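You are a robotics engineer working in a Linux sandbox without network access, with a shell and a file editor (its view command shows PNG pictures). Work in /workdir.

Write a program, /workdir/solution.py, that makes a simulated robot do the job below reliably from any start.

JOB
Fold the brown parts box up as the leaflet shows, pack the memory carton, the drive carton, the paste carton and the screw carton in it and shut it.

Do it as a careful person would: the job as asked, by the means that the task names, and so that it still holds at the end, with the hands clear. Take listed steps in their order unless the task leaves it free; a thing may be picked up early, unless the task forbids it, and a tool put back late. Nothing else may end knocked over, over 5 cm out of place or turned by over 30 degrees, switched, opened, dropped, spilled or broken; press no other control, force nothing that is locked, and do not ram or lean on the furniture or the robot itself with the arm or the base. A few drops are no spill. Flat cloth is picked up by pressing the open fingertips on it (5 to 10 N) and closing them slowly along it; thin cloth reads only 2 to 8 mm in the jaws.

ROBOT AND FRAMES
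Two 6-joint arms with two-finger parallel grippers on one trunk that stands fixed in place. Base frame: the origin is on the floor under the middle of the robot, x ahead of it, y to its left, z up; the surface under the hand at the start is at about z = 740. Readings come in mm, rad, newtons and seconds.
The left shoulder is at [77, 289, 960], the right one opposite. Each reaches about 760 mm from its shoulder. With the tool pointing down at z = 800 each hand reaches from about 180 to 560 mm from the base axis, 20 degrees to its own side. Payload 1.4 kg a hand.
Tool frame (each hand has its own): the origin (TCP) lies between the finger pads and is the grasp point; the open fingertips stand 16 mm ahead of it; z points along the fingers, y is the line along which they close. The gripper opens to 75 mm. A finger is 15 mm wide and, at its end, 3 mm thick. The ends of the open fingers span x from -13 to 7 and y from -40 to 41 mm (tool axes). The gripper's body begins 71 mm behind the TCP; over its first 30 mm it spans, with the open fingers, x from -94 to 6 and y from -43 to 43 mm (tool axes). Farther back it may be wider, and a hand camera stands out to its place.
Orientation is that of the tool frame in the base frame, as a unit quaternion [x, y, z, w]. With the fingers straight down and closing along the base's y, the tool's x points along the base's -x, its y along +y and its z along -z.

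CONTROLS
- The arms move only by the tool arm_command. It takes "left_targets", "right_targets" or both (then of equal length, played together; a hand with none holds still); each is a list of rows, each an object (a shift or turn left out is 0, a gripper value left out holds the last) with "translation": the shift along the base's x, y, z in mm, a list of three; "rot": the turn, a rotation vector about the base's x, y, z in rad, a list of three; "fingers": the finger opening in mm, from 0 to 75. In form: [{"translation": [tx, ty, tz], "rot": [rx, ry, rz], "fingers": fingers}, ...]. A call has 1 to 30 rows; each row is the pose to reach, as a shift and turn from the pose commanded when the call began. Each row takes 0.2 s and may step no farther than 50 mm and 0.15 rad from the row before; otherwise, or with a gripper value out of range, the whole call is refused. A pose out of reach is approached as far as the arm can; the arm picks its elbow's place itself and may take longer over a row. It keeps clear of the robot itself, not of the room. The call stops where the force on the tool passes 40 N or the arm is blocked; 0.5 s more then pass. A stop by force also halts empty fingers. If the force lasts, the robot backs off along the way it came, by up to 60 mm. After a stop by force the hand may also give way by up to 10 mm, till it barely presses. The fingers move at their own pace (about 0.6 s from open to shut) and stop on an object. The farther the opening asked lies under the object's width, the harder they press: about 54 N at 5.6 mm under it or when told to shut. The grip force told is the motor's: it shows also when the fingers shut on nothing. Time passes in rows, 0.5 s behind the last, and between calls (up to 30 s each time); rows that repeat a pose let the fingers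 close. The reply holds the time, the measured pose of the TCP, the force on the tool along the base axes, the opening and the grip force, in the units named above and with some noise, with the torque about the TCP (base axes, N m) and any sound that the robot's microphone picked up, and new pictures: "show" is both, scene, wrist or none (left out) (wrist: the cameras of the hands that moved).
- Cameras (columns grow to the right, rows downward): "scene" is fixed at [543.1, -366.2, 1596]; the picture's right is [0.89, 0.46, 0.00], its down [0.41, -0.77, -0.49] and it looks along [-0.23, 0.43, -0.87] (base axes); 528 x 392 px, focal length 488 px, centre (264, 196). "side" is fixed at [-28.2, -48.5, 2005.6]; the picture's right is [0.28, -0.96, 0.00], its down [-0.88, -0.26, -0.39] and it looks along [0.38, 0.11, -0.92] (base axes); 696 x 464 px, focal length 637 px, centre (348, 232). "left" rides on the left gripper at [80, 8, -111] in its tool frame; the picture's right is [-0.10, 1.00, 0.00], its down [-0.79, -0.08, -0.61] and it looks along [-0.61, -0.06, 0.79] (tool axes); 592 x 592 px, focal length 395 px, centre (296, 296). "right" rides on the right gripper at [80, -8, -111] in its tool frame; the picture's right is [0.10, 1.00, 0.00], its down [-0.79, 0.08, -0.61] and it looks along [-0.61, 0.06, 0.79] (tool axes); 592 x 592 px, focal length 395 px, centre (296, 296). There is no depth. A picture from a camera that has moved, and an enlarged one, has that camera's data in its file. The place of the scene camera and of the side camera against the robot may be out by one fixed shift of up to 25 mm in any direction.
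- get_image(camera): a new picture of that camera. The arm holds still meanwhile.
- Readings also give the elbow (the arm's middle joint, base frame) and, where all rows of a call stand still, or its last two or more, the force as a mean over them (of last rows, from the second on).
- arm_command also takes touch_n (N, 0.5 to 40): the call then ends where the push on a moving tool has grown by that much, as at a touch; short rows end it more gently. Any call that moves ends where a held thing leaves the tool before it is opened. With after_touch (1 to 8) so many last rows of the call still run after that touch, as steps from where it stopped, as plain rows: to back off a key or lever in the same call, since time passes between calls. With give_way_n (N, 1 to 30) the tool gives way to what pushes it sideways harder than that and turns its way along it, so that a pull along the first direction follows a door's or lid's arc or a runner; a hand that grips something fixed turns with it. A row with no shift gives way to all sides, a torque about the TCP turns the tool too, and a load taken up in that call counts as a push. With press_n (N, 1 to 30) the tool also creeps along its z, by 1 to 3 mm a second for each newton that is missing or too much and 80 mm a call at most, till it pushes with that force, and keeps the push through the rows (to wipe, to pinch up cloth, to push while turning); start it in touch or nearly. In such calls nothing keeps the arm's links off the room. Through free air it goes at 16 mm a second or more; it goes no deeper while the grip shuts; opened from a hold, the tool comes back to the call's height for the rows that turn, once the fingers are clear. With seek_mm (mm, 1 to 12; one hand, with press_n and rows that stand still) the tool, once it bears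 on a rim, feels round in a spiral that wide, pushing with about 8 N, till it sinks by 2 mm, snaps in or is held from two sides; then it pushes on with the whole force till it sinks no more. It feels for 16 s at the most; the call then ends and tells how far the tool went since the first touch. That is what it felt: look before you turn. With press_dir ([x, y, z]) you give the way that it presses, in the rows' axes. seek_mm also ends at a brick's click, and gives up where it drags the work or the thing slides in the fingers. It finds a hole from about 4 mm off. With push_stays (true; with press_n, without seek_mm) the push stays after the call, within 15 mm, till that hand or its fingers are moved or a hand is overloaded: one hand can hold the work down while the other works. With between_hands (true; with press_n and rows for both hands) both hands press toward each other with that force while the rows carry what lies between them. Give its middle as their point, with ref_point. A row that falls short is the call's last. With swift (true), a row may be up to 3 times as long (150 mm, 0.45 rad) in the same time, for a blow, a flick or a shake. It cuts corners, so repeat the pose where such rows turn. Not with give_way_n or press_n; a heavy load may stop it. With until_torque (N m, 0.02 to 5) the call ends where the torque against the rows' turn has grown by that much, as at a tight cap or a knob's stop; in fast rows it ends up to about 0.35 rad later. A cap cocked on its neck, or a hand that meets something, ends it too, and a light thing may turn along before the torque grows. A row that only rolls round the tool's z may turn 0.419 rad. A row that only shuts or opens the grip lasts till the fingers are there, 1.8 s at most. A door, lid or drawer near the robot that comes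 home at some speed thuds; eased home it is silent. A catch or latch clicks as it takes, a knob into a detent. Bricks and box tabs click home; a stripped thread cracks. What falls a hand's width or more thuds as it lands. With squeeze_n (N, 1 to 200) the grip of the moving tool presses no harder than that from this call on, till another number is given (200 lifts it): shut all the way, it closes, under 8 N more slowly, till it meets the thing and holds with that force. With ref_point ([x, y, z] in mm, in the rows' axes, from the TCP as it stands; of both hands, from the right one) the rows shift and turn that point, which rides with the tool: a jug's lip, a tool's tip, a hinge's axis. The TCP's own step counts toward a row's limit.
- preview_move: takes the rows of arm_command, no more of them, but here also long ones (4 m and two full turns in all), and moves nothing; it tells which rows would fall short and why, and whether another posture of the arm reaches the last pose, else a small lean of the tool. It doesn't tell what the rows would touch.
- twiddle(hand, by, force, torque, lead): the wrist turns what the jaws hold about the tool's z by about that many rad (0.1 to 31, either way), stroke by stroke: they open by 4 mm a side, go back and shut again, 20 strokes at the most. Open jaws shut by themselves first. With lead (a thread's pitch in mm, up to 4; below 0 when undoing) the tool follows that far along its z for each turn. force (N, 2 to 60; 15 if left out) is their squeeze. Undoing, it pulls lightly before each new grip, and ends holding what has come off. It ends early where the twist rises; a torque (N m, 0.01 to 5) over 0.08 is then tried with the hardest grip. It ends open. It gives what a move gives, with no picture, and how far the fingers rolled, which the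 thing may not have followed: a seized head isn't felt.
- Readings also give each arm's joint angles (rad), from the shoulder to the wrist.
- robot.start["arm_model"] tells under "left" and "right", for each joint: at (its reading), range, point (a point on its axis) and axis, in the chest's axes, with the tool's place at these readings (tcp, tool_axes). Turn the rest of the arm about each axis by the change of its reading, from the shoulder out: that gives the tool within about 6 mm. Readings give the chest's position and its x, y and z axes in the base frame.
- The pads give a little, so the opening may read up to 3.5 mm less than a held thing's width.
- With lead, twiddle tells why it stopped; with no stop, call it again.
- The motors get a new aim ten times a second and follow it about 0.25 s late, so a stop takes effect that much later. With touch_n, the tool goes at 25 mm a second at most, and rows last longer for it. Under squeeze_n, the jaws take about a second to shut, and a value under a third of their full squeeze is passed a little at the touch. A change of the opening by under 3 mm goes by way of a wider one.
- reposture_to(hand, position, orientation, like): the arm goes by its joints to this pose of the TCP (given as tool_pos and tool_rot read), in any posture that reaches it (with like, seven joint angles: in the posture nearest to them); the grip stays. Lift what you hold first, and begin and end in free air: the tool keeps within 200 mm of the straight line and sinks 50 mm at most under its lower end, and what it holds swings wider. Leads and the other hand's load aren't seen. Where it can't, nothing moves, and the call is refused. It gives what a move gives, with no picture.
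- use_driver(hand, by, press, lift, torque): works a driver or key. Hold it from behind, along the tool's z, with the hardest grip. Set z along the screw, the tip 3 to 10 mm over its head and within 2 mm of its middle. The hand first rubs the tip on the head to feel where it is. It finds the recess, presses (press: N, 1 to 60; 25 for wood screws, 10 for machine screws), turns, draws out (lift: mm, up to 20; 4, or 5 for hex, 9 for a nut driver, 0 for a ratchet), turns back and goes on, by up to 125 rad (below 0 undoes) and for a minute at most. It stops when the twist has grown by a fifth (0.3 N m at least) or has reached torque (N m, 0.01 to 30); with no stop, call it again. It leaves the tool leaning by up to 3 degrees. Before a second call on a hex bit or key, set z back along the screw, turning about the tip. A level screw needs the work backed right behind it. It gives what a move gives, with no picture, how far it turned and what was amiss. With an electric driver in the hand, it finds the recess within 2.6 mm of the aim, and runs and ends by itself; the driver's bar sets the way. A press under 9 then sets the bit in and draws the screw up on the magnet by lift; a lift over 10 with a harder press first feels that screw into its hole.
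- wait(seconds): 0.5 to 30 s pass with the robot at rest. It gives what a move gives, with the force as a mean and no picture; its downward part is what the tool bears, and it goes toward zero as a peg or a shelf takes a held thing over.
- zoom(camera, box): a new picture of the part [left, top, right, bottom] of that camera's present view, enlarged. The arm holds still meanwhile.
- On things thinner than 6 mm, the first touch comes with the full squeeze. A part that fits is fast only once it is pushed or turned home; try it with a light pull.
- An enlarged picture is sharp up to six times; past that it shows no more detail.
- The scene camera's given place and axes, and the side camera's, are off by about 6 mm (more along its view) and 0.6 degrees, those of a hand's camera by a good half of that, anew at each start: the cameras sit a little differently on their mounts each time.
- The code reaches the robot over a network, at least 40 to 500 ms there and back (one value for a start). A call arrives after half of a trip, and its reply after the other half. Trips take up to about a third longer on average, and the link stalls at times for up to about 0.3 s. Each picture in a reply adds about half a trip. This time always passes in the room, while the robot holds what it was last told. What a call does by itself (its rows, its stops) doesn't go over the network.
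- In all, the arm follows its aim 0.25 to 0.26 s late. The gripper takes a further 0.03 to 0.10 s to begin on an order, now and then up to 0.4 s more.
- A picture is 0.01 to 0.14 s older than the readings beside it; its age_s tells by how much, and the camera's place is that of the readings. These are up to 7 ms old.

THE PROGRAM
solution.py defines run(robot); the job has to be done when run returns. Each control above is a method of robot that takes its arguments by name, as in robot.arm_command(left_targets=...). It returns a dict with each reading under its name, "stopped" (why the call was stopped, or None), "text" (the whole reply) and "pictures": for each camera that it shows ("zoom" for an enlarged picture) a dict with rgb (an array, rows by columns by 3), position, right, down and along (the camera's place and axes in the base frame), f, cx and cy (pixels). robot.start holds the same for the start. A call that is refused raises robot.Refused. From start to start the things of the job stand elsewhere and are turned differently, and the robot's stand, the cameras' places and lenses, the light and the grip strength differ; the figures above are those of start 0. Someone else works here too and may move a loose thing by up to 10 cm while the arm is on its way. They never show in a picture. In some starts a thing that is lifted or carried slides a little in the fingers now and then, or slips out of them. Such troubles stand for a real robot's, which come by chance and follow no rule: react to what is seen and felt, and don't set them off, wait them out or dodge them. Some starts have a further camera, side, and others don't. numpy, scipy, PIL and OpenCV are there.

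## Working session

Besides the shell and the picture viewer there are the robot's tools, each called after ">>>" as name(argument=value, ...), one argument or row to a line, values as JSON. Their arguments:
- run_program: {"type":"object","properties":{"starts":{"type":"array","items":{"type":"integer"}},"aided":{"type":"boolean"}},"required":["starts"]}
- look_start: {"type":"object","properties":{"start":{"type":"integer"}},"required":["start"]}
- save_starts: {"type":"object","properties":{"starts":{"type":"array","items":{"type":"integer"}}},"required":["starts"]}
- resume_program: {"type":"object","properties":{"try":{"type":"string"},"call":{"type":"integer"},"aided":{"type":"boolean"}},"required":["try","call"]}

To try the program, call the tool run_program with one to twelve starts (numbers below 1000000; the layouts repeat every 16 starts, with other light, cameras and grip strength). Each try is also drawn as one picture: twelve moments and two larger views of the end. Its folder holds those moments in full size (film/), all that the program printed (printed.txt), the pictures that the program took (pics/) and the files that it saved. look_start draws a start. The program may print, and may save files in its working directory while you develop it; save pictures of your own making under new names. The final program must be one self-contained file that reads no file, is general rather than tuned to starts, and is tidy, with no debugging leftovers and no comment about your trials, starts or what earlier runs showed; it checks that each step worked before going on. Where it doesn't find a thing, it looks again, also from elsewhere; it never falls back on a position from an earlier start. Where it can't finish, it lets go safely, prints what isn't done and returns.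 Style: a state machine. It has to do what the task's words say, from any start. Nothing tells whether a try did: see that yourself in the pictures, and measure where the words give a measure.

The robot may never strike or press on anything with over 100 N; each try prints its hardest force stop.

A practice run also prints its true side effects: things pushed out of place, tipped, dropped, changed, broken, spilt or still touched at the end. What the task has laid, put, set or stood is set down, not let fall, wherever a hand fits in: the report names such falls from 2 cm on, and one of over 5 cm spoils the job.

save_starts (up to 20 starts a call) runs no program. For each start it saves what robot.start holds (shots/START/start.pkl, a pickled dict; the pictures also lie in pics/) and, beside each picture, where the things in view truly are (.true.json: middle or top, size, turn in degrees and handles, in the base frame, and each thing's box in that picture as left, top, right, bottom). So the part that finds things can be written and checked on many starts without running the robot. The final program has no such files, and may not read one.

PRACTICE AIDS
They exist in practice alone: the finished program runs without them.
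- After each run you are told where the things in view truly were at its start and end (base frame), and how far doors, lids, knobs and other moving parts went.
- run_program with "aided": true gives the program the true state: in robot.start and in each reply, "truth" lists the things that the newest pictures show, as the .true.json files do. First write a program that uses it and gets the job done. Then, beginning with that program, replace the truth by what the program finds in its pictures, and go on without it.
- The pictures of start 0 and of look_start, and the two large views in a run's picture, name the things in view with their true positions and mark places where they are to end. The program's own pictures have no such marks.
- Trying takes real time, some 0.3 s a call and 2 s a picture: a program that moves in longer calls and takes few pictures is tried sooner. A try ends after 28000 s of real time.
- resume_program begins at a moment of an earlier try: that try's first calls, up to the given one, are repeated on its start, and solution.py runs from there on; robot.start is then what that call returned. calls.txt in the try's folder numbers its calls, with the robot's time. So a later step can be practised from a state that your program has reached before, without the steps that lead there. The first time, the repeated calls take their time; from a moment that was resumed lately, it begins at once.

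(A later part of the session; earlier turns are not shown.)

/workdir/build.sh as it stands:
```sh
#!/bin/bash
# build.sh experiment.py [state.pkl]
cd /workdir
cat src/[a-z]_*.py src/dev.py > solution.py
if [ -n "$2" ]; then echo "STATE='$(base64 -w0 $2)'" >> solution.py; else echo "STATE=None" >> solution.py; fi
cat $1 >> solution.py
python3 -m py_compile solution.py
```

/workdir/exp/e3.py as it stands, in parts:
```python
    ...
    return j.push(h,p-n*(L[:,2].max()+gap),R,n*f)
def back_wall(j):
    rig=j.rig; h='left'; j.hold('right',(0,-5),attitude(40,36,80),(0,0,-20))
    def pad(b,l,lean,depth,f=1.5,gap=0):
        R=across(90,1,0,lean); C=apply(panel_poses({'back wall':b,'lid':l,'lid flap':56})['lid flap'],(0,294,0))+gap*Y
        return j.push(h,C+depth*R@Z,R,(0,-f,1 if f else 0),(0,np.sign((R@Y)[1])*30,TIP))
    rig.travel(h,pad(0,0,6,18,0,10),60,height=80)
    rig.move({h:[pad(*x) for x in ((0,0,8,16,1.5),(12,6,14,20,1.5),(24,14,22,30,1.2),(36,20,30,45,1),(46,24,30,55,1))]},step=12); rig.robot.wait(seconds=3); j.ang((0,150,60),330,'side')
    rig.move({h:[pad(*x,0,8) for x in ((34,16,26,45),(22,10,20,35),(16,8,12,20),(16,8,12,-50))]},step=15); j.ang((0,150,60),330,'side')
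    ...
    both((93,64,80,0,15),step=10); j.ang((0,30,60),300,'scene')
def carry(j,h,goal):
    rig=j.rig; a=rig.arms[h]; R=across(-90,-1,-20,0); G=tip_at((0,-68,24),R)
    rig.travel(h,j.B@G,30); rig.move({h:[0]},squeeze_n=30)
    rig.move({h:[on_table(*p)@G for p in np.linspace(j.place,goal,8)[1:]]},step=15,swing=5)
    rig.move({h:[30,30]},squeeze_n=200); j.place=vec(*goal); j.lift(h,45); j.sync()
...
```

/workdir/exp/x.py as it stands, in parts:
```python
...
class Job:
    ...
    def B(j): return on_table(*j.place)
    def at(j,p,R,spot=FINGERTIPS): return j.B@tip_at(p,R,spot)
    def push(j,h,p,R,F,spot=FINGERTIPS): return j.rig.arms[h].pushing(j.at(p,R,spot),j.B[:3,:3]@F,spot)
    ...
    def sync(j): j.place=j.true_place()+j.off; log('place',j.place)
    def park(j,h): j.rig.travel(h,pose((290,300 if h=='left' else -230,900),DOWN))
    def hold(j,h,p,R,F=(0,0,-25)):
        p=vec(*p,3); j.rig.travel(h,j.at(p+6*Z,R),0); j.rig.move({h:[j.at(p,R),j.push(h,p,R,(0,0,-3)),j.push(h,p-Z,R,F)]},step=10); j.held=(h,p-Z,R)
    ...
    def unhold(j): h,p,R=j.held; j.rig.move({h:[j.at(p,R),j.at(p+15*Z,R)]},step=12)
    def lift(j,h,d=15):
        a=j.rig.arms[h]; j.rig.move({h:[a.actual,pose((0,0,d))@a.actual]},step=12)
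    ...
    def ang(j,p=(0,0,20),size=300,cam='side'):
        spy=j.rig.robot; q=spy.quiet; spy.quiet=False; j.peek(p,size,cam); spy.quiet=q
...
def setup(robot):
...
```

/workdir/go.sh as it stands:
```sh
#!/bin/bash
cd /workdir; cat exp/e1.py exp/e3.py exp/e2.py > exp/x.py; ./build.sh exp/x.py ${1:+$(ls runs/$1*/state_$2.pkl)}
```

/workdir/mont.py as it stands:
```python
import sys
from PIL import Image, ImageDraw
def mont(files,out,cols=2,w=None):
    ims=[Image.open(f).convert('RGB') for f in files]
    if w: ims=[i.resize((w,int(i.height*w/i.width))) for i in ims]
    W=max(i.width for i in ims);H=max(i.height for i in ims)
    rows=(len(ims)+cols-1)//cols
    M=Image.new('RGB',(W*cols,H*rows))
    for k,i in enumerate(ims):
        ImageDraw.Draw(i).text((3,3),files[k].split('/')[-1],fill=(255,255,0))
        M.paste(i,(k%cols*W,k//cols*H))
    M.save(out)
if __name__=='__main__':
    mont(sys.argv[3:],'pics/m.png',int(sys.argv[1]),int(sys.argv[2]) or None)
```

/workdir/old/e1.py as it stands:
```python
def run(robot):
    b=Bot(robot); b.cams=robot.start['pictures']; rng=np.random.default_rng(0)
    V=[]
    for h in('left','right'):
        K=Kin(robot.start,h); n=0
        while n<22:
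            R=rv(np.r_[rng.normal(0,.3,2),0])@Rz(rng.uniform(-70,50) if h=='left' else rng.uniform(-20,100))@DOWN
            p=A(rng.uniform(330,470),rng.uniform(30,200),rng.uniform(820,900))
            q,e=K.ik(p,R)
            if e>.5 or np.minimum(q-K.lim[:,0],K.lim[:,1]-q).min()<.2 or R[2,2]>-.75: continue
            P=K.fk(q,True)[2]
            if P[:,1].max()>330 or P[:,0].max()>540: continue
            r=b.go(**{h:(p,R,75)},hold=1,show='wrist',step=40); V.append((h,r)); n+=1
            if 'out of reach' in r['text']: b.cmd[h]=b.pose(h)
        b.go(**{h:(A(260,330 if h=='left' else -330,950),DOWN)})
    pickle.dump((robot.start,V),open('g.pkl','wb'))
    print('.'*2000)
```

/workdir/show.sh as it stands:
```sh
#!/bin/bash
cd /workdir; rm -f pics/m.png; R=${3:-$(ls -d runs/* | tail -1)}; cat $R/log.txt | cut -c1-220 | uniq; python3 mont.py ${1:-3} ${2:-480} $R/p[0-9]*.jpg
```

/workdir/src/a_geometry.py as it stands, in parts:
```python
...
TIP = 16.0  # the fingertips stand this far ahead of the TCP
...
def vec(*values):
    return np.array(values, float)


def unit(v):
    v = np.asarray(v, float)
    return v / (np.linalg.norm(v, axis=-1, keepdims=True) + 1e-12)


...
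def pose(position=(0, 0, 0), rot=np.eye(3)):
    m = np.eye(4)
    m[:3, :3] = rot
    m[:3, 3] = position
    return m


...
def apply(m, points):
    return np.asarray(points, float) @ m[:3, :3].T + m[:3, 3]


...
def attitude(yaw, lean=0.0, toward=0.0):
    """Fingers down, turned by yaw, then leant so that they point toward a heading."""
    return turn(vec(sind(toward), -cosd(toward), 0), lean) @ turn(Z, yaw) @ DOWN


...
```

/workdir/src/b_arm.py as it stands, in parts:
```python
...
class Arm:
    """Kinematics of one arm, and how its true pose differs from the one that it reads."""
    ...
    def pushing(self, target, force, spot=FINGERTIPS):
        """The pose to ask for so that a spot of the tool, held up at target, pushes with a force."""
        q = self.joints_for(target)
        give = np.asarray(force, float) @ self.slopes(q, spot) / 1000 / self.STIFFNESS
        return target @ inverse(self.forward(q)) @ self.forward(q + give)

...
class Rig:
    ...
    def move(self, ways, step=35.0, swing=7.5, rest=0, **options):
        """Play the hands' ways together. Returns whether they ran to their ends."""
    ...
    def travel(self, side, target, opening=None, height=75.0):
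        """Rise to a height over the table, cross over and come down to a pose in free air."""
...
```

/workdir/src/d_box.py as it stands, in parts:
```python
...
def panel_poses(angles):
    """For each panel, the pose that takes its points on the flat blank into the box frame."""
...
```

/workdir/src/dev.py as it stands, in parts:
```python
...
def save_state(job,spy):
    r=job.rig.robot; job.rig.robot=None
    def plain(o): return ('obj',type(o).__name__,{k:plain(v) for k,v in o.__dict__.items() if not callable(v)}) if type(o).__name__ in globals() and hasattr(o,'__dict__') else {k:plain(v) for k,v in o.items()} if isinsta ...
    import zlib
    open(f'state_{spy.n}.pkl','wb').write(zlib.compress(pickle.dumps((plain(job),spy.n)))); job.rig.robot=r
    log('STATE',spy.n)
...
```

View /workdir/pics/m060.png

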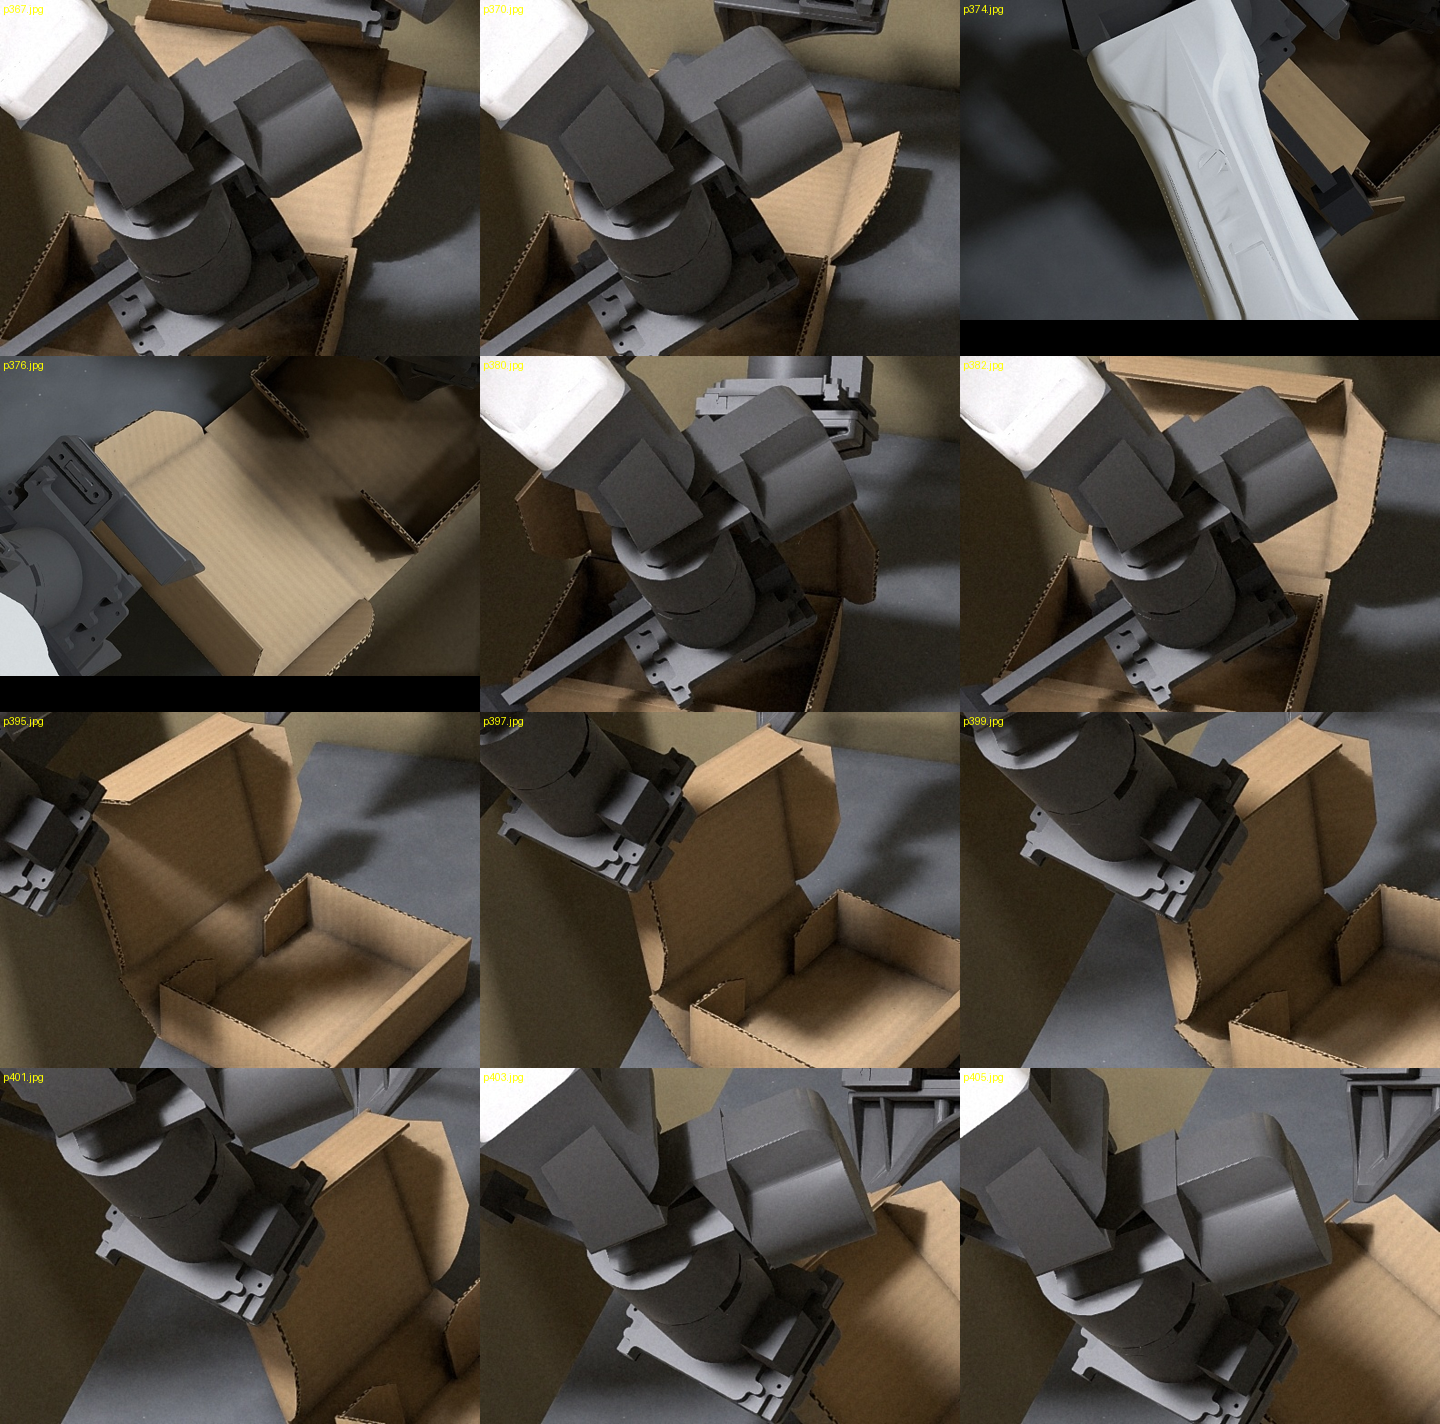

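View /workdir/pics/m062.png

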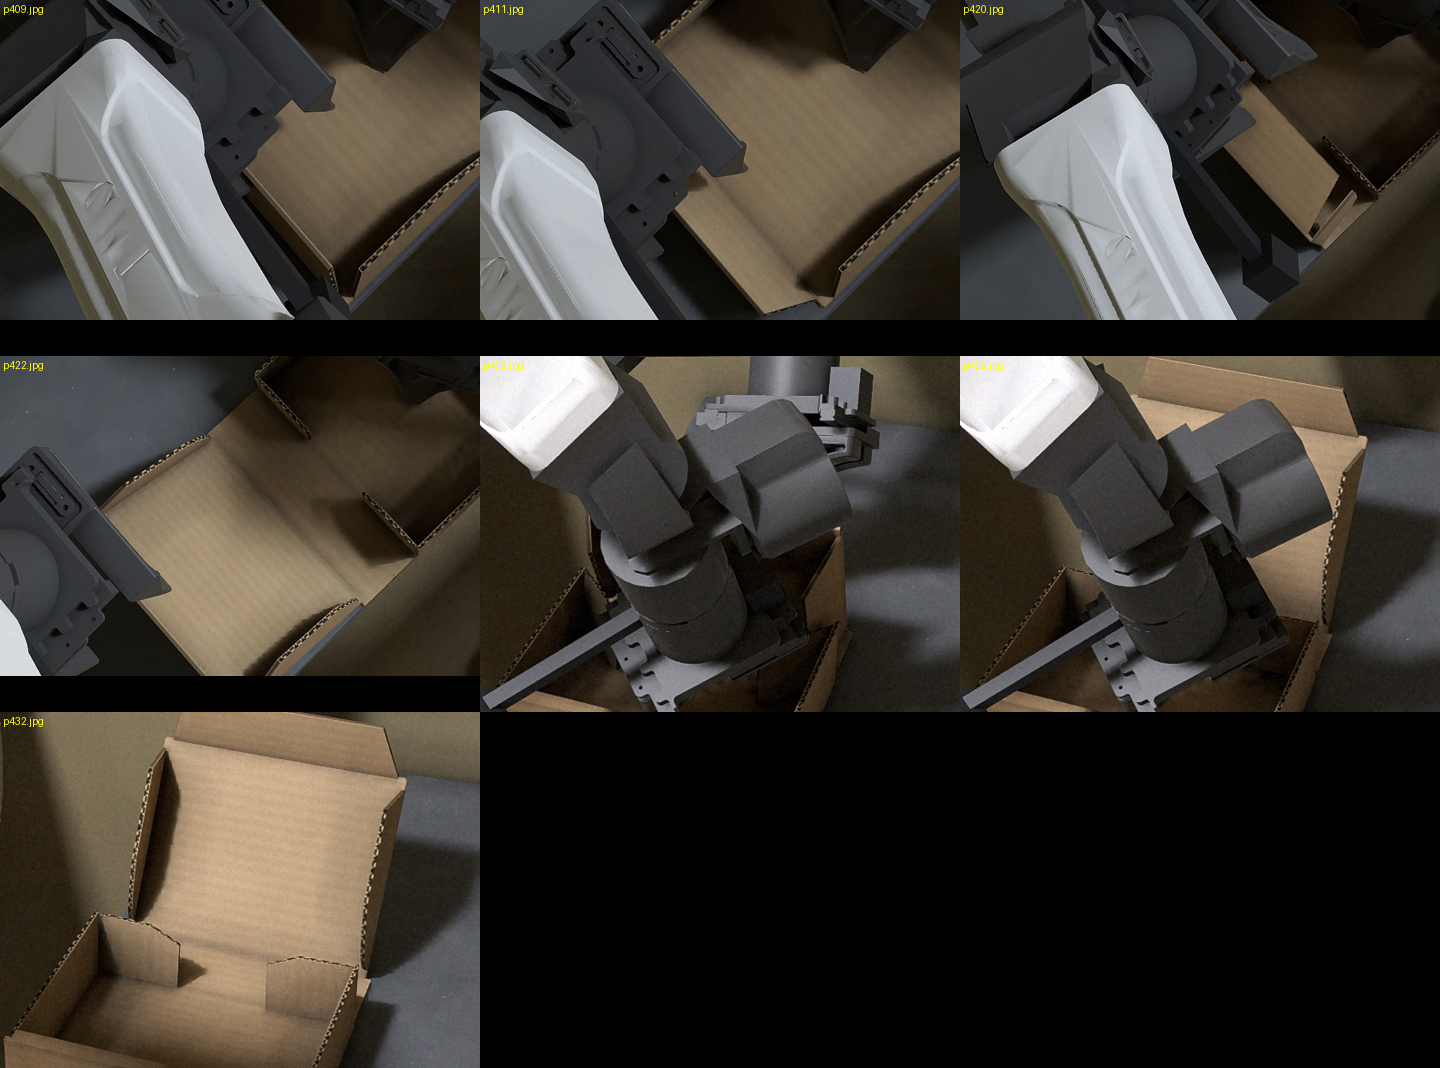

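```bash
cd /workdir && python3 - <<'E'
s=open('exp/e3.py').read()
a=s.index('def back_wall'); b=s.index('def carry')
new='''def wing_lift(j):
    rig=j.rig; h='left'; j.hold('right',(10,-5),attitude(40,36,80),(0,0,-20))
    def pt(b,l,lean,f,t=2):
        P=panel_poses({'back wall':b,'lid':l,'left lid wing':93})['left lid wing']; p=apply(P,(-81.5-20,182,1.5))
        rad=unit((p-(0,71.5,0))*(0,1,1)); return j.push(h,p,attitude(-90,lean,90),f*np.cross(X,rad)+t*rad,(0,0,10))
    rig.travel(h,pt(0,0,-15,0,0),26,height=80); rig.move({h:[0]},squeeze_n=12)
    rig.move({h:[pt(*x) for x in ((10,3,-5,1),(22,8,8,1.6),(36,12,20,2),(50,14,30,2.4),(66,16,38,2.8))]},step=14); rig.robot.wait(seconds=3); j.ang((0,100,60),330,'scene')
    rig.move({h:[pt(50,8,30,1,0),pt(38,2,20,0,0)]},step=14); rig.move({h:[26,26]},squeeze_n=200)
    T=rig.arms[h].aim; rig.move({h:[T@pose((0,0,-45))]}); j.ang((0,100,60),330,'scene')
def lid_up(j):
    rig=j.rig; h='left'
    def pt(b,l,d,lean,f=1.5,gap=0):
        P=panel_poses({'back wall':b,'lid':l})['lid']; return j.push(h,apply(P,(0,121+d,-gap-2)),attitude(-10,lean,-85),P[:3,2]*f)
    rig.travel(h,j.at((0,240,90),attitude(-10,20,-85)),0,height=185)
    rig.move({h:[pt(*x) for x in ((36,3,108,36),(46,14,95,45),(56,18,70,48,2),(68,15,40,48,3),(80,10,15,48,4),(92,5,0,48,6))]},step=15)
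    rig.robot.wait(seconds=4); j.ang((0,70,80),330,'scene')
    rig.move({h:[pt(75,8,5,48,0),pt(55,8,40,48,0,5),pt(45,4,90,40,0,10),j.at((0,225,120),attitude(-10,20,-85))]},step=15); j.ang((0,70,80),330,'scene')
def straddle(j,b,l,lean,f,back=0,gap=0,d=68):
    h='left'; R=attitude(0,lean,-90); P=panel_poses({'back wall':b,'lid':l})['lid']
    T=j.push(h,apply(P,(0,121+d,-gap)),R,P[:3,2]*f,(0,-38.5,TIP))
    return j.rig.arms[h].pushing(T,j.B[:3,:3]@vec(0,-back,0),(0,37.5,8))
RT=attitude(20,55,90)
def lid_over(j):
    rig=j.rig
    def stop(f,gap=0): return j.push('right',(0,-75-gap,42),RT,(0,f,0))
    rig.travel('right',stop(0,6),0); rig.move({'right':[stop(0)]})
    rig.travel('left',j.at((0,225,120),attitude(0,20,-90)),0,height=130)
    xs=[(48,4,35,0,0,10,100),(55,12,48,1,0,0,85),(66,20,48,1.5,0,0,75),(80,30,48,2),(90,38,48,2.5),(90,51,45,2.7),(90,65,31,3)]
    ws=[30,60,75,75,75,75,75]; fs=[0,.8,1.3,1.7,1.8,1.2,.3]
    for sl in (slice(0,3),slice(3,5),slice(5,7)):
        rig.move({'left':[(straddle(j,*x),w) for x,w in zip(xs[sl],ws[sl])],'right':[stop(f) for f in fs[sl]]},step=12); j.ang((0,30,60),300,'scene')
    rig.move({'right':[stop(0,30)]}); j.ang((0,30,60),300,'side')
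def tuck(j,r=27):
    rig=j.rig
    def pt(l,a,f,gap=0):
        P=panel_poses({'back wall':90,'lid':l,'lid flap':a})['lid flap']; return j.push('right',apply(P,(0,253+r,-gap-2)),RT,P[:3,2]*f), (P[:3,2]*f)[1]
    rig.move({'right':[j.at((0,-105,100),RT),pt(65,55,0,6)[0]]})
    for xs in ([(65,60,1),(66,80,5),(67,108,10)],[(72,106,10),(77,104,9)],[(80,98,5),(81,95,0)]):
        rig.move({'right':[pt(*x)[0] for x in xs],'left':[straddle(j,90,x[0],96-x[0],2,pt(*x)[1]-0.7) for x in xs]},step=8); j.ang((0,-30,60),260,'scene')
    rig.move({'right':[j.at((0,-85,80),RT)]}); j.ang((0,-30,60),260,'side')
def press_lid(j):
    rig=j.rig; R=attitude(20,35,90)
    rig.move({'right':[j.at((0,-85,100),R),j.at((0,-45,95),R)]})
    rig.move({'right':[j.push('right',(0,-45,53),R,(0,0,-5)),j.push('right',(0,-45,52),R,(0,0,-12))]},step=6); j.ang((0,0,60),260,'scene')
    j.lift('left',40); j.park('left'); rig.robot.wait(seconds=8); j.ang((0,0,60),260,'side'); j.lift('right',40); j.park('right'); j.ang((0,0,60),260,'scene')
    rig.robot.wait(seconds=20); j.ang((0,0,60),260,'scene')
'''
open('exp/e3.py','w').write(s[:a]+new+s[b:])
E
cat > exp/e2.py <<'E'
def run(robot):
    Arm.WALL=385
    j,spy=setup(robot); rig=j.rig; spy.quiet=True
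    wing_lift(j); lid_up(j); j.unhold(); j.sync(); save_state(j,spy)
    spy.quiet=False
    lid_over(j); j.sync(); save_state(j,spy); tuck(j); save_state(j,spy); press_lid(j)
E
./go.sh 062 414 && python3 dry.py
```

```text
gap 419 left (0, 'br', 'br') [352.4 120.6 857.1]
gap 422 left (0, 'br', 'br') [354.  188.  834.9]
gap 423 left (34, 'j5', 'j4') [354.  188.  834.9]
gap 424 left (25, 'j5', 'j4') [353.7 172.6 877.3]
gap 426 left (36, 'j5', 'j4') [438.2 291.  846.1]
gap 447 left (25, 'f1', 'f2') [439.7  70.4 818.5]
gap 447 right (32, 'f2', 'f1') [433.2  -9.  818. ]
gap 449 left (33, 'f1', 'f2') [435.7  94.2 807.2]
gap 449 right (36, 'f2', 'f1') [433.7 -24.1 798. ]
dry ok 465
```

```bash
cd /workdir && python3 - <<'E'
s=open('exp/e3.py').read()
s=s.replace("j.hold('right',(10,-5),attitude(40,36,80)","j.hold('right',(25,-5),attitude(40,36,95)").replace("(-81.5-20,182,1.5)","(-81.5-20,208,1.5)").replace("pt(0,0,-15,0,0)","pt(0,0,-10,0,0)")
s=s.replace("((10,3,-5,1),(22,8,8,1.6),(36,12,20,2),(50,14,30,2.4),(66,16,38,2.8))","((10,3,-5,1),(22,8,0,1.3),(36,12,4,1.6),(50,14,8,1.8),(60,15,12,2))").replace("[pt(50,8,30,1,0),pt(38,2,20,0,0)]","[pt(48,8,5,1,0),pt(35,2,0,0,0)]")
open('exp/e3.py','w').write(s)
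E
./go.sh 062 414 && python3 dry.py
```

```text
gap 447 left (25, 'f1', 'f2') [439.7  70.4 818.5]
gap 447 right (32, 'f2', 'f1') [433.2  -9.  818. ]
gap 449 left (33, 'f1', 'f2') [435.7  94.2 807.2]
gap 449 right (36, 'f2', 'f1') [433.7 -24.1 798. ]
dry ok 465
```

>>> resume_program(
  try="062_start3",
  call=414,
  aided=true,
)

```text
start 3: the program ran to its end; ended at 883 s after 52 calls; force stops 2, the hardest at 49 N; side effects: none; picture: runs/063_start3/film.png
truly, at the start (base frame, mm): brown parts box middle [459.0, 149.0, 741.0], turned -1.0 degrees; memory carton middle [562.0, -151.0, 749.0], turned 95.0 degrees; brown parts box inside top [459.0, 151.0, 743.0], turned -1.0 degrees; drive carton middle [674.0, -203.0, 749.0], turned 27.0 degrees; paste carton middle [597.0, -272.0, 750.0], turned 3.0 degrees; screw carton middle [416.0, -141.0, 750.0], turned 48.0 degrees; yellow tray middle [455.0, -330.0, 752.0], turned -90.0 degrees; brown parts box left side middle [347.0, 151.0, 741.0], turned to -0.0 degrees (shut 90.0, open 0.0); brown parts box left front ear middle [346.0, 53.0, 741.0], turned to -0.0 degrees (shut 90.0, open 0.0); thumb screw middle [433.0, -440.0, 789.0], turned -90.0 degrees; brown parts box left back ear middle [349.0, 247.0, 741.0], turned to 0.0 degrees (shut 90.0, open 0.0); brown parts box front wall middle [457.0, 53.0, 741.0], turned to -0.0 degrees (shut 90.0, open 0.0); thumb screw middle [517.0, -440.0, 789.0], turned -90.0 degrees; brown parts box inner wall middle [457.0, -2.0, 741.0], turned to 0.0 degrees (shut 90.0, open 0.0); brown parts box wall top middle [457.0, 25.0, 741.0], turned to -0.0 degrees (shut 90.0, open 0.0); cracked fan middle [565.0, -335.0, 747.0], turned -82.0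 degrees
truly, at the end (base frame, mm): brown parts box middle [438.0, -154.0, 741.0], turned -1.0 degrees; memory carton middle [562.0, -151.0, 749.0], turned 95.0 degrees; brown parts box inside top [438.0, -152.0, 743.0], turned -1.0 degrees; drive carton middle [674.0, -203.0, 749.0], turned 27.0 degrees; paste carton middle [597.0, -272.0, 750.0], turned 3.0 degrees; screw carton middle [408.0, -246.0, 750.0], turned 4.0 degrees; brown parts box left front ear middle [381.0, -222.0, 765.0], turned to 89.6 degrees (shut 90.0, open 0.0); brown parts box left side middle [352.0, -153.0, 766.0], turned to 91.2 degrees (shut 90.0, open 0.0); brown parts box wall top middle [438.0, -222.0, 791.0], turned to 80.2 degrees (shut 90.0, open 0.0); brown parts box inner wall middle [438.0, -218.0, 768.0], turned to 98.8 degrees (shut 90.0, open 0.0); brown parts box front wall middle [438.0, -226.0, 766.0], turned to 89.5 degrees (shut 90.0, open 0.0); brown parts box left back ear middle [380.0, -85.0, 765.0], turned to 89.7 degrees (shut 90.0, open 0.0); brown parts box left lid wing middle [358.0, -7.0, 822.0], turned to 90.5 degrees (shut 90.0, open 0.0); yellow tray middle [455.0, -330.0, 752.0], turned -90.0 degrees; brown parts box back wall middle [439.0, -58.0, 748.0], turned to 16.1 degrees (shut 90.0, open 0.0); brown parts box right side middle [524.0, -155.0, 766.0], turned to 91.5 degrees (shut 90.0, open 0.0)
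truly, parts that move: brown parts box left side turns from 90 (shut) to 0 (open) degrees: -0 at the start, -0 to 91.4 on the way, 91.2 at the end; brown parts box left front ear turns from 90 (shut) to 0 (open) degrees: -0 at the start, -0 to 89.6 on the way, 89.6 at the end; brown parts box left back ear turns from 90 (shut) to 0 (open) degrees: 0 at the start, 0 to 96.8 on the way, 89.7 at the end; brown parts box front wall turns from 90 (shut) to 0 (open) degrees: -0 at the start, -0 to 90.6 on the way, 89.5 at the end; brown parts box inner wall turns from 90 (shut) to 0 (open) degrees: 0 at the start, 0 to 99 on the way, 98.8 at the end; brown parts box wall top turns from 90 (shut) to 0 (open) degrees: -0 at the start, -0 to 80.2 on the way, 80.2 at the end; brown parts box left lid wing turns from 90 (shut) to 0 (open) degrees: 97.2 at the start, 90.1 to 97.2 on the way, 90.5 at the end; brown parts box lid flap turns from 90 (shut) to 0 (open) degrees: 9.9 at the start, 9.9 to 107 on the way, 58.1 at the end
```

```bash
cd /workdir && ./show.sh 4 400
```

```text
 #421 T LS=91 RS=92 RB=91 FW=90 WT=80 IW=99 BW=69 LID=-2 FL=58 LW=90 (436,46,742,-1,0)
 #425 T LS=91 RS=92 LB=90 RB=91 FW=90 WT=80 IW=99 BW=28 FL=58 LW=90 (436,46,741,-1,0)
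   !#427 stopped in row 10 (left hand): the force on the tool passed its limit at 40 N (the readings are from after the stop); the commanded pose is now the measured one
 #429 T RS=92 RB=90 FW=90 WT=80 IW=99 BW=46 LID=5 FL=58 LW=90 RW=95 (435,21,741,-1,0)
 #431 T LS=91 RS=92 LB=90 RB=90 FW=90 WT=80 IW=99 BW=32 LID=18 FL=58 (435,21,741,-1,0)
place [431.9  40.2  -0.5]
STATE 433
 #434 823s r tip(-1.0,-81.0,37.8) lag(-1,0,-4) F(-0,-1,3) g0.0/39
 #435 824s r tip(-0.5,-75.6,41.4) lag(-0,-1,-1) F(-1,-1,2) g0.0/38
 #436 825s l tip(-0.9,224.0,118.4) lag(-1,-1,-2) F(1,1,1) g0.0/39
 #437 828s l tip(-0.1,121.8,94.8) lag(0,-0,0) F(6,3,-1) g75.0/0
 #437 828s r tip(-0.1,-76.1,41.5) lag(-0,-3,-2) F(1,-0,2) g0.0/38
 #438 T LB=90 RB=90 FW=90 WT=80 IW=99 BW=34 LID=66 FL=58 LW=90 RW=95 (434,37,741,-1,0)
 #439 830s l tip(-6.5,61.9,95.6) lag(-6,7,20) F(-2,27,18) g74.9/0
 #439 830s r tip(1.1,-86.3,40.8) lag(1,-14,-3) F(3,-21,8) g0.0/39
 #440 T LB=97 RB=101 FW=91 WT=80 IW=99 BW=41 LID=75 FL=58 LW=90 RW=95 (434,24,747,2,5)
 #441 831s l tip(-9.1,51.7,106.5) lag(-9,13,45) F(0,2,3) g75.0/0
 #441 831s r tip(-0.3,-90.8,38.3) lag(-0,-16,-4) F(2,-2,0) g0.0/38
   !#441 stopped in row 3 (left hand): the force on the tool passed its limit at 49 N (the readings are from after the stop); the commanded pose is now the measured one
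 #442 T LB=93 RB=92 FW=90 WT=80 IW=99 BW=50 LID=68 FL=58 LW=90 RW=95 (431,26,750,3,7)
 #443 832s r tip(2.4,-103.1,40.5) lag(2,2,-1) F(4,-1,-3) g0.0/38
 #444 T LF=90 RB=91 FW=90 WT=80 IW=99 BW=47 LID=68 FL=58 LW=90 RW=95 (433,13,747,2,4)
place [430.9  13.2   2.4]
STATE 445
 #446 833s r tip(1.8,-72.0,101.6) lag(2,4,-0) F(2,-1,-1) g0.0/38
 #447 836s l tip(7.1,24.7,63.2) lag(2,4,-9) F(-4,2,0) g75.0/0
 #447 836s r tip(-0.3,-43.1,89.5) lag(1,1,3) F(-4,-2,2) g0.0/39
 #448 T LS=91 RS=92 LB=90 RB=90 WT=80 BW=26 LID=48 FL=58 LW=90 RW=95 (433,-126,744,-1,2)
 #449 838s l tip(9.1,18.8,57.0) lag(3,1,-6) F(-3,2,1) g75.0/0
 #449 838s r tip(-0.3,-46.7,67.8) lag(1,2,2) F(-0,0,1) g0.0/38
 #450 T LS=91 RS=92 LB=90 RB=90 WT=80 BW=26 LID=48 FL=58 LW=90 RW=95 (437,-151,742,-1,0)
 #451 840s l tip(3.4,47.7,45.0) lag(3,1,-6) F(-6,3,0) g75.0/0
 #451 840s r tip(1.8,-59.8,48.7) lag(2,4,4) F(-5,-0,2) g0.0/39
 #452 T LS=91 RS=92 LB=90 RB=90 IW=99 BW=22 LID=44 FL=58 LW=90 RW=95 (437,-151,742,-1,0)
 #453 841s r tip(1.8,-82.5,79.8) lag(2,2,-0) F(0,1,-3) g0.0/38
 #454 T LS=91 RS=92 LB=90 RB=90 WT=80 BW=22 LID=44 FL=58 LW=90 RW=95 (437,-152,742,-1,0)
STATE 454
 #455 842s r tip(0.3,-43.0,97.9) lag(0,2,3) F(-5,-2,0) g0.0/39
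 #456 845s r tip(0.0,-57.0,38.4) lag(2,4,3) F(-1,-0,2) g0.0/39
 #457 T LS=91 RS=92 LB=90 RB=90 IW=99 BW=22 LID=44 FL=58 LW=90 RW=95 (437,-152,741,-1,0)
 #458 847s l tip(5.0,50.2,76.4) lag(1,2,-9) F(4,-2,-3) g75.0/0
 #459 850s l tip(-126.2,292.6,136.4) lag(2,-0,-8) F(4,-0,-0) g75.0/0
 #461 T LS=91 RS=92 LB=90 RB=90 IW=99 BW=16 LID=36 FL=58 LW=90 RW=93 (438,-154,741,-1,0)
 #462 860s r tip(1.9,-54.0,77.7) lag(2,3,-1) F(-0,-1,-3) g0.0/38
 #463 863s r tip(-149.1,-231.7,143.7) lag(1,5,-0) F(3,2,0) g0.0/39
 #464 T LS=91 RS=92 LB=90 FW=90 WT=80 IW=99 BW=16 LW=90 (438,-154,741,-1,0)
 #466 T LS=91 RS=92 LB=90 FW=90 WT=80 IW=99 BW=16 LW=90 (438,-154,741,-1,0)
```

View /workdir/pics/m.png

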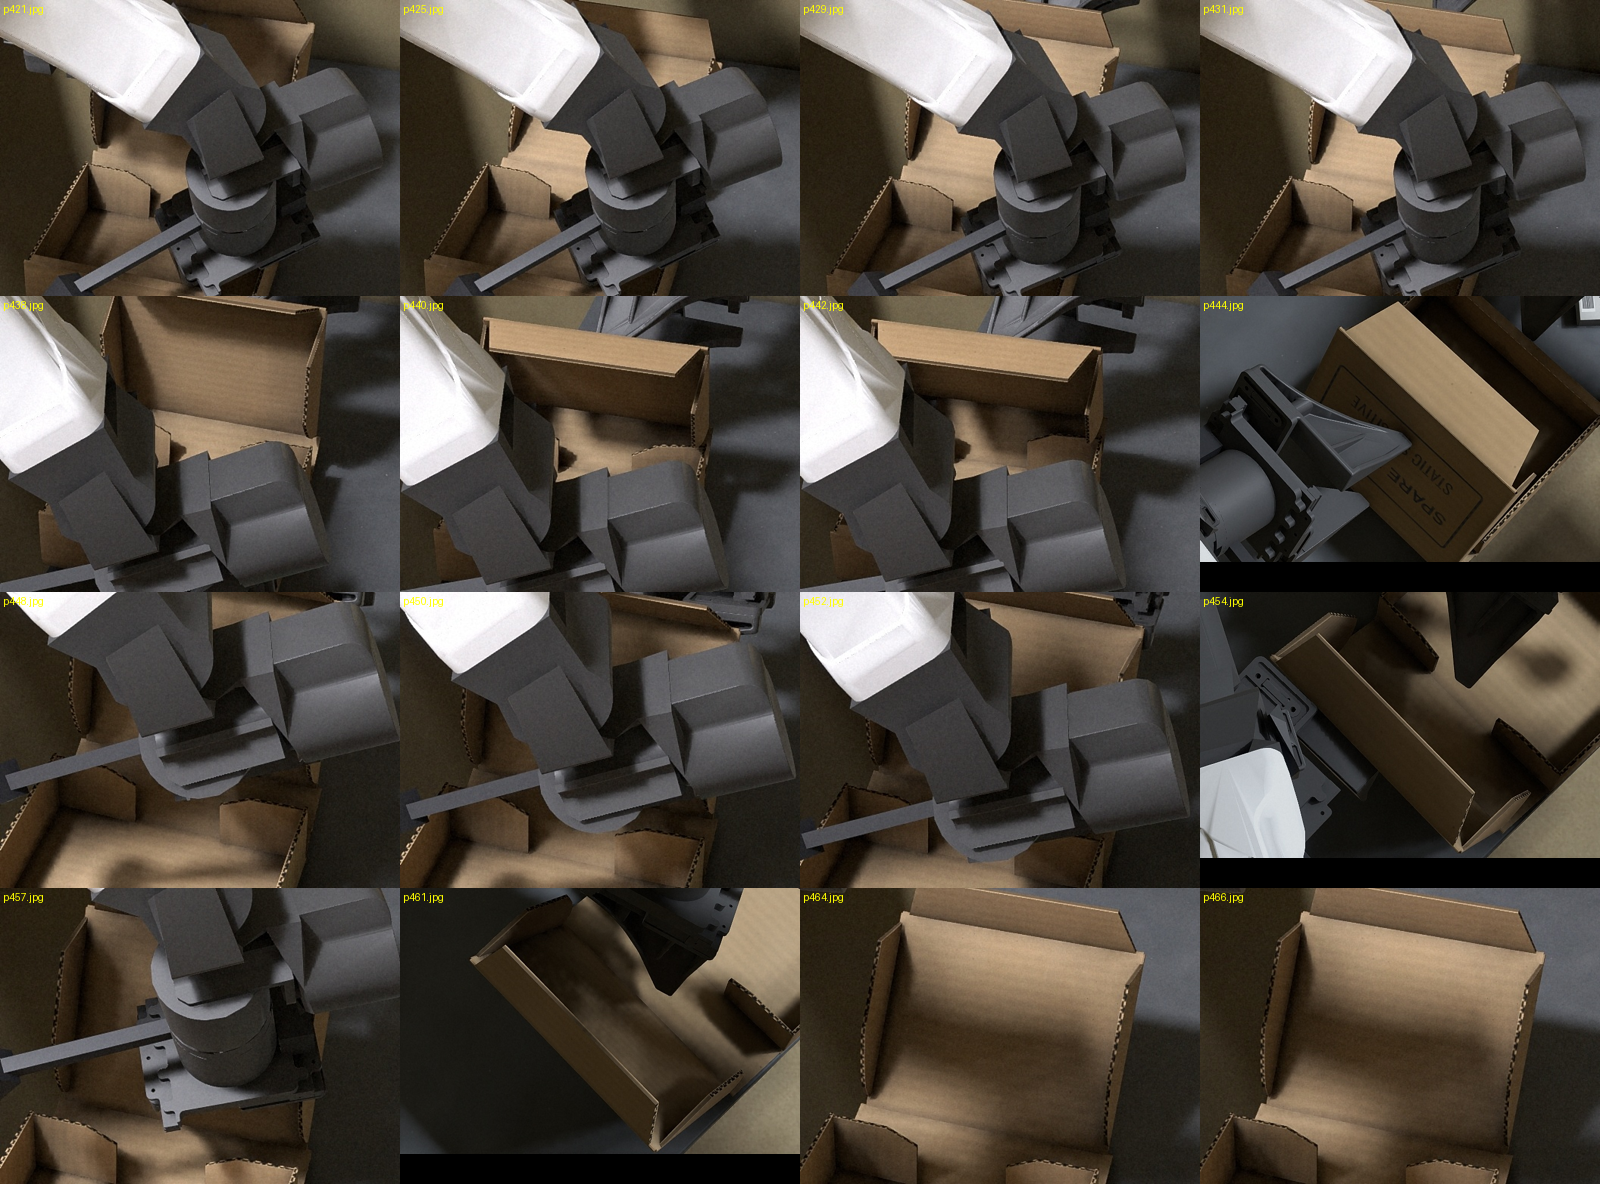

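```bash
cd /workdir
python3 - <<'E'
s=open('exp/e3.py').read()
a=s.index("    rig.travel(h,j.at((0,240,90)"); b=s.index('def straddle')
s=s[:a]+'''    rig.travel(h,j.at((0,256,62),attitude(-10,22,-85)),0,height=185)
    rig.move({h:[pt(*x) for x in ((19,0,112,33,0),(30,3,113,40,.5),(42,14,114,45,1),(56,25,116,45),(70,31,118,45),(82,36,119,45,1.8),(92,40,120,45,2))]},step=15)
    rig.robot.wait(seconds=4); j.ang((0,70,80),330,'scene')
    rig.move({h:[pt(75,32,118,45,0),pt(55,22,116,45,0),pt(40,14,116,40,0),j.at((0,225,120),attitude(-10,20,-85))]},step=15); j.ang((0,70,80),330,'scene')
'''+s[b:]
s=s.replace("xs=[(48,4,35,0,0,10,100),(55,12,48,1,0,0,85),(66,20,48,1.5,0,0,75),(80,30,48,2),(90,38,48,2.5),(90,51,45,2.7),(90,65,31,3)]","xs=[(30,14,50,0,0,0,62),(48,20,52,.5,0,0,63),(66,30,52,1.3,0,0,66),(80,38,50,2),(90,44,48,2.5),(90,54,43,2.7),(90,65,31,3)]").replace("ws=[30,60,","ws=[60,75,")
open('exp/e3.py','w').write(s)
E
./go.sh 062 414 && python3 dry.py
```

```text
gap 447 left (25, 'f1', 'f2') [439.7  70.4 818.5]
gap 447 right (32, 'f2', 'f1') [433.2  -9.  818. ]
gap 449 left (33, 'f1', 'f2') [435.7  94.2 807.2]
gap 449 right (36, 'f2', 'f1') [433.7 -24.1 798. ]
dry ok 465
```

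>>> resume_program(
  try="062_start3",
  call=414,
  aided=true,
)

```text
start 3: the program ran to its end; ended at 887 s after 52 calls; force stops 0; side effects: none; picture: runs/064_start3/film.png
truly, at the start (base frame, mm): brown parts box middle [459.0, 149.0, 741.0], turned -1.0 degrees; memory carton middle [562.0, -151.0, 749.0], turned 95.0 degrees; brown parts box inside top [459.0, 151.0, 743.0], turned -1.0 degrees; drive carton middle [674.0, -203.0, 749.0], turned 27.0 degrees; paste carton middle [597.0, -272.0, 750.0], turned 3.0 degrees; screw carton middle [416.0, -141.0, 750.0], turned 48.0 degrees; yellow tray middle [455.0, -330.0, 752.0], turned -90.0 degrees; brown parts box left side middle [347.0, 151.0, 741.0], turned to -0.0 degrees (shut 90.0, open 0.0); brown parts box left front ear middle [346.0, 53.0, 741.0], turned to -0.0 degrees (shut 90.0, open 0.0); thumb screw middle [433.0, -440.0, 789.0], turned -90.0 degrees; brown parts box left back ear middle [349.0, 247.0, 741.0], turned to 0.0 degrees (shut 90.0, open 0.0); brown parts box front wall middle [457.0, 53.0, 741.0], turned to -0.0 degrees (shut 90.0, open 0.0); thumb screw middle [517.0, -440.0, 789.0], turned -90.0 degrees; brown parts box inner wall middle [457.0, -2.0, 741.0], turned to 0.0 degrees (shut 90.0, open 0.0); brown parts box wall top middle [457.0, 25.0, 741.0], turned to -0.0 degrees (shut 90.0, open 0.0); cracked fan middle [565.0, -335.0, 747.0], turned -82.0 degrees
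truly, at the end (base frame, mm): brown parts box middle [441.0, -93.0, 741.0], turned 4.0 degrees; memory carton middle [567.0, -170.0, 749.0], turned 107.0 degrees; brown parts box inside top [441.0, -91.0, 743.0], turned 4.0 degrees; drive carton middle [674.0, -203.0, 749.0], turned 27.0 degrees; paste carton middle [597.0, -272.0, 750.0], turned 3.0 degrees; screw carton middle [422.0, -184.0, 750.0], turned 4.0 degrees; brown parts box left front ear middle [388.0, -165.0, 765.0], turned to 89.6 degrees (shut 90.0, open 0.0); brown parts box left side middle [355.0, -98.0, 766.0], turned to 91.1 degrees (shut 90.0, open 0.0); brown parts box wall top middle [445.0, -161.0, 791.0], turned to 80.8 degrees (shut 90.0, open 0.0); brown parts box front wall middle [445.0, -164.0, 766.0], turned to 89.5 degrees (shut 90.0, open 0.0); brown parts box inner wall middle [445.0, -157.0, 767.0], turned to 98.3 degrees (shut 90.0, open 0.0); yellow tray middle [455.0, -330.0, 752.0], turned -90.0 degrees; brown parts box left lid wing middle [352.0, 14.0, 849.0], turned to 90.3 degrees (shut 90.0, open 0.0); brown parts box left back ear middle [378.0, -28.0, 765.0], turned to 90.0 degrees (shut 90.0, open 0.0); thumb screw middle [433.0, -440.0, 789.0], turned -90.0 degrees; brown parts box lid flap middle [432.0, 44.0, 914.0], turned to 71.8 degrees (shut 90.0, open 0.0)
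truly, parts that move: brown parts box left side turns from 90 (shut) to 0 (open) degrees: -0 at the start, -0 to 91.3 on the way, 91.1 at the end; brown parts box left front ear turns from 90 (shut) to 0 (open) degrees: -0 at the start, -0 to 89.6 on the way, 89.6 at the end; brown parts box left back ear turns from 90 (shut) to 0 (open) degrees: 0 at the start, 0 to 115.8 on the way, 90 at the end; brown parts box front wall turns from 90 (shut) to 0 (open) degrees: -0 at the start, -0 to 90.5 on the way, 89.5 at the end; brown parts box inner wall turns from 90 (shut) to 0 (open) degrees: 0 at the start, 0 to 98.9 on the way, 98.3 at the end; brown parts box wall top turns from 90 (shut) to 0 (open) degrees: -0 at the start, -0 to 80.9 on the way, 80.8 at the end; brown parts box lid turns from 90 (shut) to 0 (open) degrees: 0 at the start, -2.2 to 43.9 on the way, 21.7 at the end; brown parts box back wall turns from 90 (shut) to 0 (open) degrees: -0 at the start, -0 to 91.5 on the way, 47.4 at the end
```

```bash
cd /workdir && ./show.sh 4 400
```

```text
 #421 T LS=91 RS=92 RB=91 FW=90 WT=80 IW=99 BW=70 LID=-2 FL=58 LW=90 (436,47,742,0,0)
 #425 T LS=91 RS=92 LB=90 RB=91 FW=90 WT=80 IW=99 BW=28 FL=58 LW=90 (436,46,741,-1,0)
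 #429 T RS=92 RB=91 FW=90 WT=81 IW=98 BW=90 LID=34 FL=58 LW=90 RW=45 (429,32,741,3,0)
 #431 T LS=91 RS=92 LB=90 RB=91 FW=90 WT=81 IW=98 BW=45 LID=16 FL=58 (429,32,741,3,0)
place [427.9  38.2   3. ]
STATE 433
 #434 827s r tip(0.8,-80.4,43.1) lag(1,1,1) F(-2,-1,3) g0.0/38
 #435 828s r tip(0.1,-74.9,43.1) lag(0,0,1) F(-1,-0,3) g0.0/38
 #436 829s l tip(-0.3,225.2,120.1) lag(-0,0,0) F(-3,-0,1) g0.0/38
 #437 833s l tip(0.4,108.7,80.9) lag(1,-0,-2) F(-1,2,-2) g75.0/0
 #437 833s r tip(-0.2,-74.0,42.9) lag(0,-1,-1) F(3,-0,-2) g0.0/39
 #438 T LB=90 RB=90 FW=90 WT=81 IW=98 BW=73 LID=19 FL=58 LW=90 RW=71 (429,39,744,3,2)
 #439 835s l tip(-0.2,51.8,72.6) lag(-1,0,2) F(-5,5,4) g74.9/0
 #439 835s r tip(-0.7,-74.3,42.7) lag(-0,-2,-1) F(3,-2,-1) g0.0/39
 #440 T LB=90 RB=90 FW=90 WT=81 IW=98 BW=91 LID=41 FL=58 LW=90 RW=71 (429,38,746,3,4)
 #441 836s l tip(-4.2,49.0,70.8) lag(-5,4,12) F(-0,19,19) g74.6/0
 #441 836s r tip(-0.0,-80.9,42.2) lag(0,-6,0) F(4,-9,4) g0.0/38
 #442 T LB=116 RB=117 FW=90 WT=81 IW=98 BW=92 LID=42 FL=58 LW=90 RW=62 (429,26,741,5,0)
 #443 837s r tip(-0.4,-104.8,41.8) lag(-0,0,-0) F(-0,0,-0) g0.0/39
 #444 T LF=90 LB=113 RB=113 FW=90 WT=81 IW=98 BW=91 LID=43 FL=58 LW=90 (428,12,741,4,0)
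place [425.9  12.2   4.1]
STATE 445
 #446 838s r tip(-1.9,-77.2,101.7) lag(-2,-1,0) F(3,1,-2) g0.0/39
 #447 840s l tip(0.8,21.8,76.2) lag(-4,2,4) F(-0,5,5) g74.9/0
 #447 840s r tip(0.7,-49.4,81.8) lag(3,-5,-4) F(-5,-4,1) g0.0/39
 #448 T LS=91 LB=95 RB=95 FW=90 WT=81 IW=98 BW=91 LID=36 FL=123 LW=90 RW=71 (432,-34,741,6,0)
 #449 842s l tip(2.2,12.3,75.2) lag(-4,-4,11) F(-5,8,10) g75.0/0
 #449 842s r tip(-1.3,-50.3,64.3) lag(1,-2,-1) F(1,-1,0) g0.0/39
 #450 T LS=91 LB=94 RB=94 FW=90 WT=81 IW=98 BW=91 LID=41 FL=138 LW=90 RW=71 (434,-42,741,6,0)
 #451 844s l tip(0.9,20.4,72.1) lag(3,-23,21) F(-1,4,17) g75.0/0
 #451 844s r tip(-1.1,-63.9,46.6) lag(-1,0,1) F(-6,-1,3) g0.0/39
 #452 T LS=91 RS=88 LB=94 RB=94 FW=90 WT=81 IW=98 BW=91 LID=42 FL=109 LW=90 (434,-43,741,6,0)
 #453 845s r tip(-1.7,-84.5,76.0) lag(-2,0,-4) F(0,-0,-3) g0.0/38
 #454 T LF=90 LB=94 RB=94 FW=90 WT=81 IW=98 BW=91 LID=41 FL=62 LW=90 RW=72 (434,-43,741,6,0)
STATE 454
 #455 846s r tip(-0.6,-48.5,95.2) lag(-0,-3,0) F(-5,-2,0) g0.0/38
 #456 849s r tip(-3.1,-60.7,38.4) lag(-2,0,2) F(0,-0,1) g0.0/38
 #457 T LS=91 RS=89 LB=90 RB=91 FW=90 WT=81 IW=98 BW=64 LID=27 LW=90 RW=72 (437,-85,741,9,0)
 #458 851s l tip(-0.7,43.6,90.9) lag(-0,-2,-3) F(0,-1,-2) g75.0/0
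 #459 854s l tip(-113.0,296.4,141.3) lag(2,-0,-3) F(4,-1,1) g75.0/0
 #461 T LS=91 RS=89 LB=90 RB=91 FW=90 WT=81 IW=98 BW=47 LID=22 LW=90 (441,-93,741,4,0)
 #462 864s r tip(-5.4,-60.3,76.5) lag(-2,0,-2) F(1,-1,-2) g0.0/39
 #463 867s r tip(-153.2,-230.6,144.6) lag(-0,1,1) F(5,1,0) g0.0/39
 #464 T LS=91 LB=90 FW=90 WT=81 IW=98 LID=22 FL=72 LW=90 (441,-93,741,4,0)
 #466 T LS=91 LB=90 FW=90 WT=81 IW=98 LID=22 FL=72 LW=90 (441,-93,741,4,0)
```

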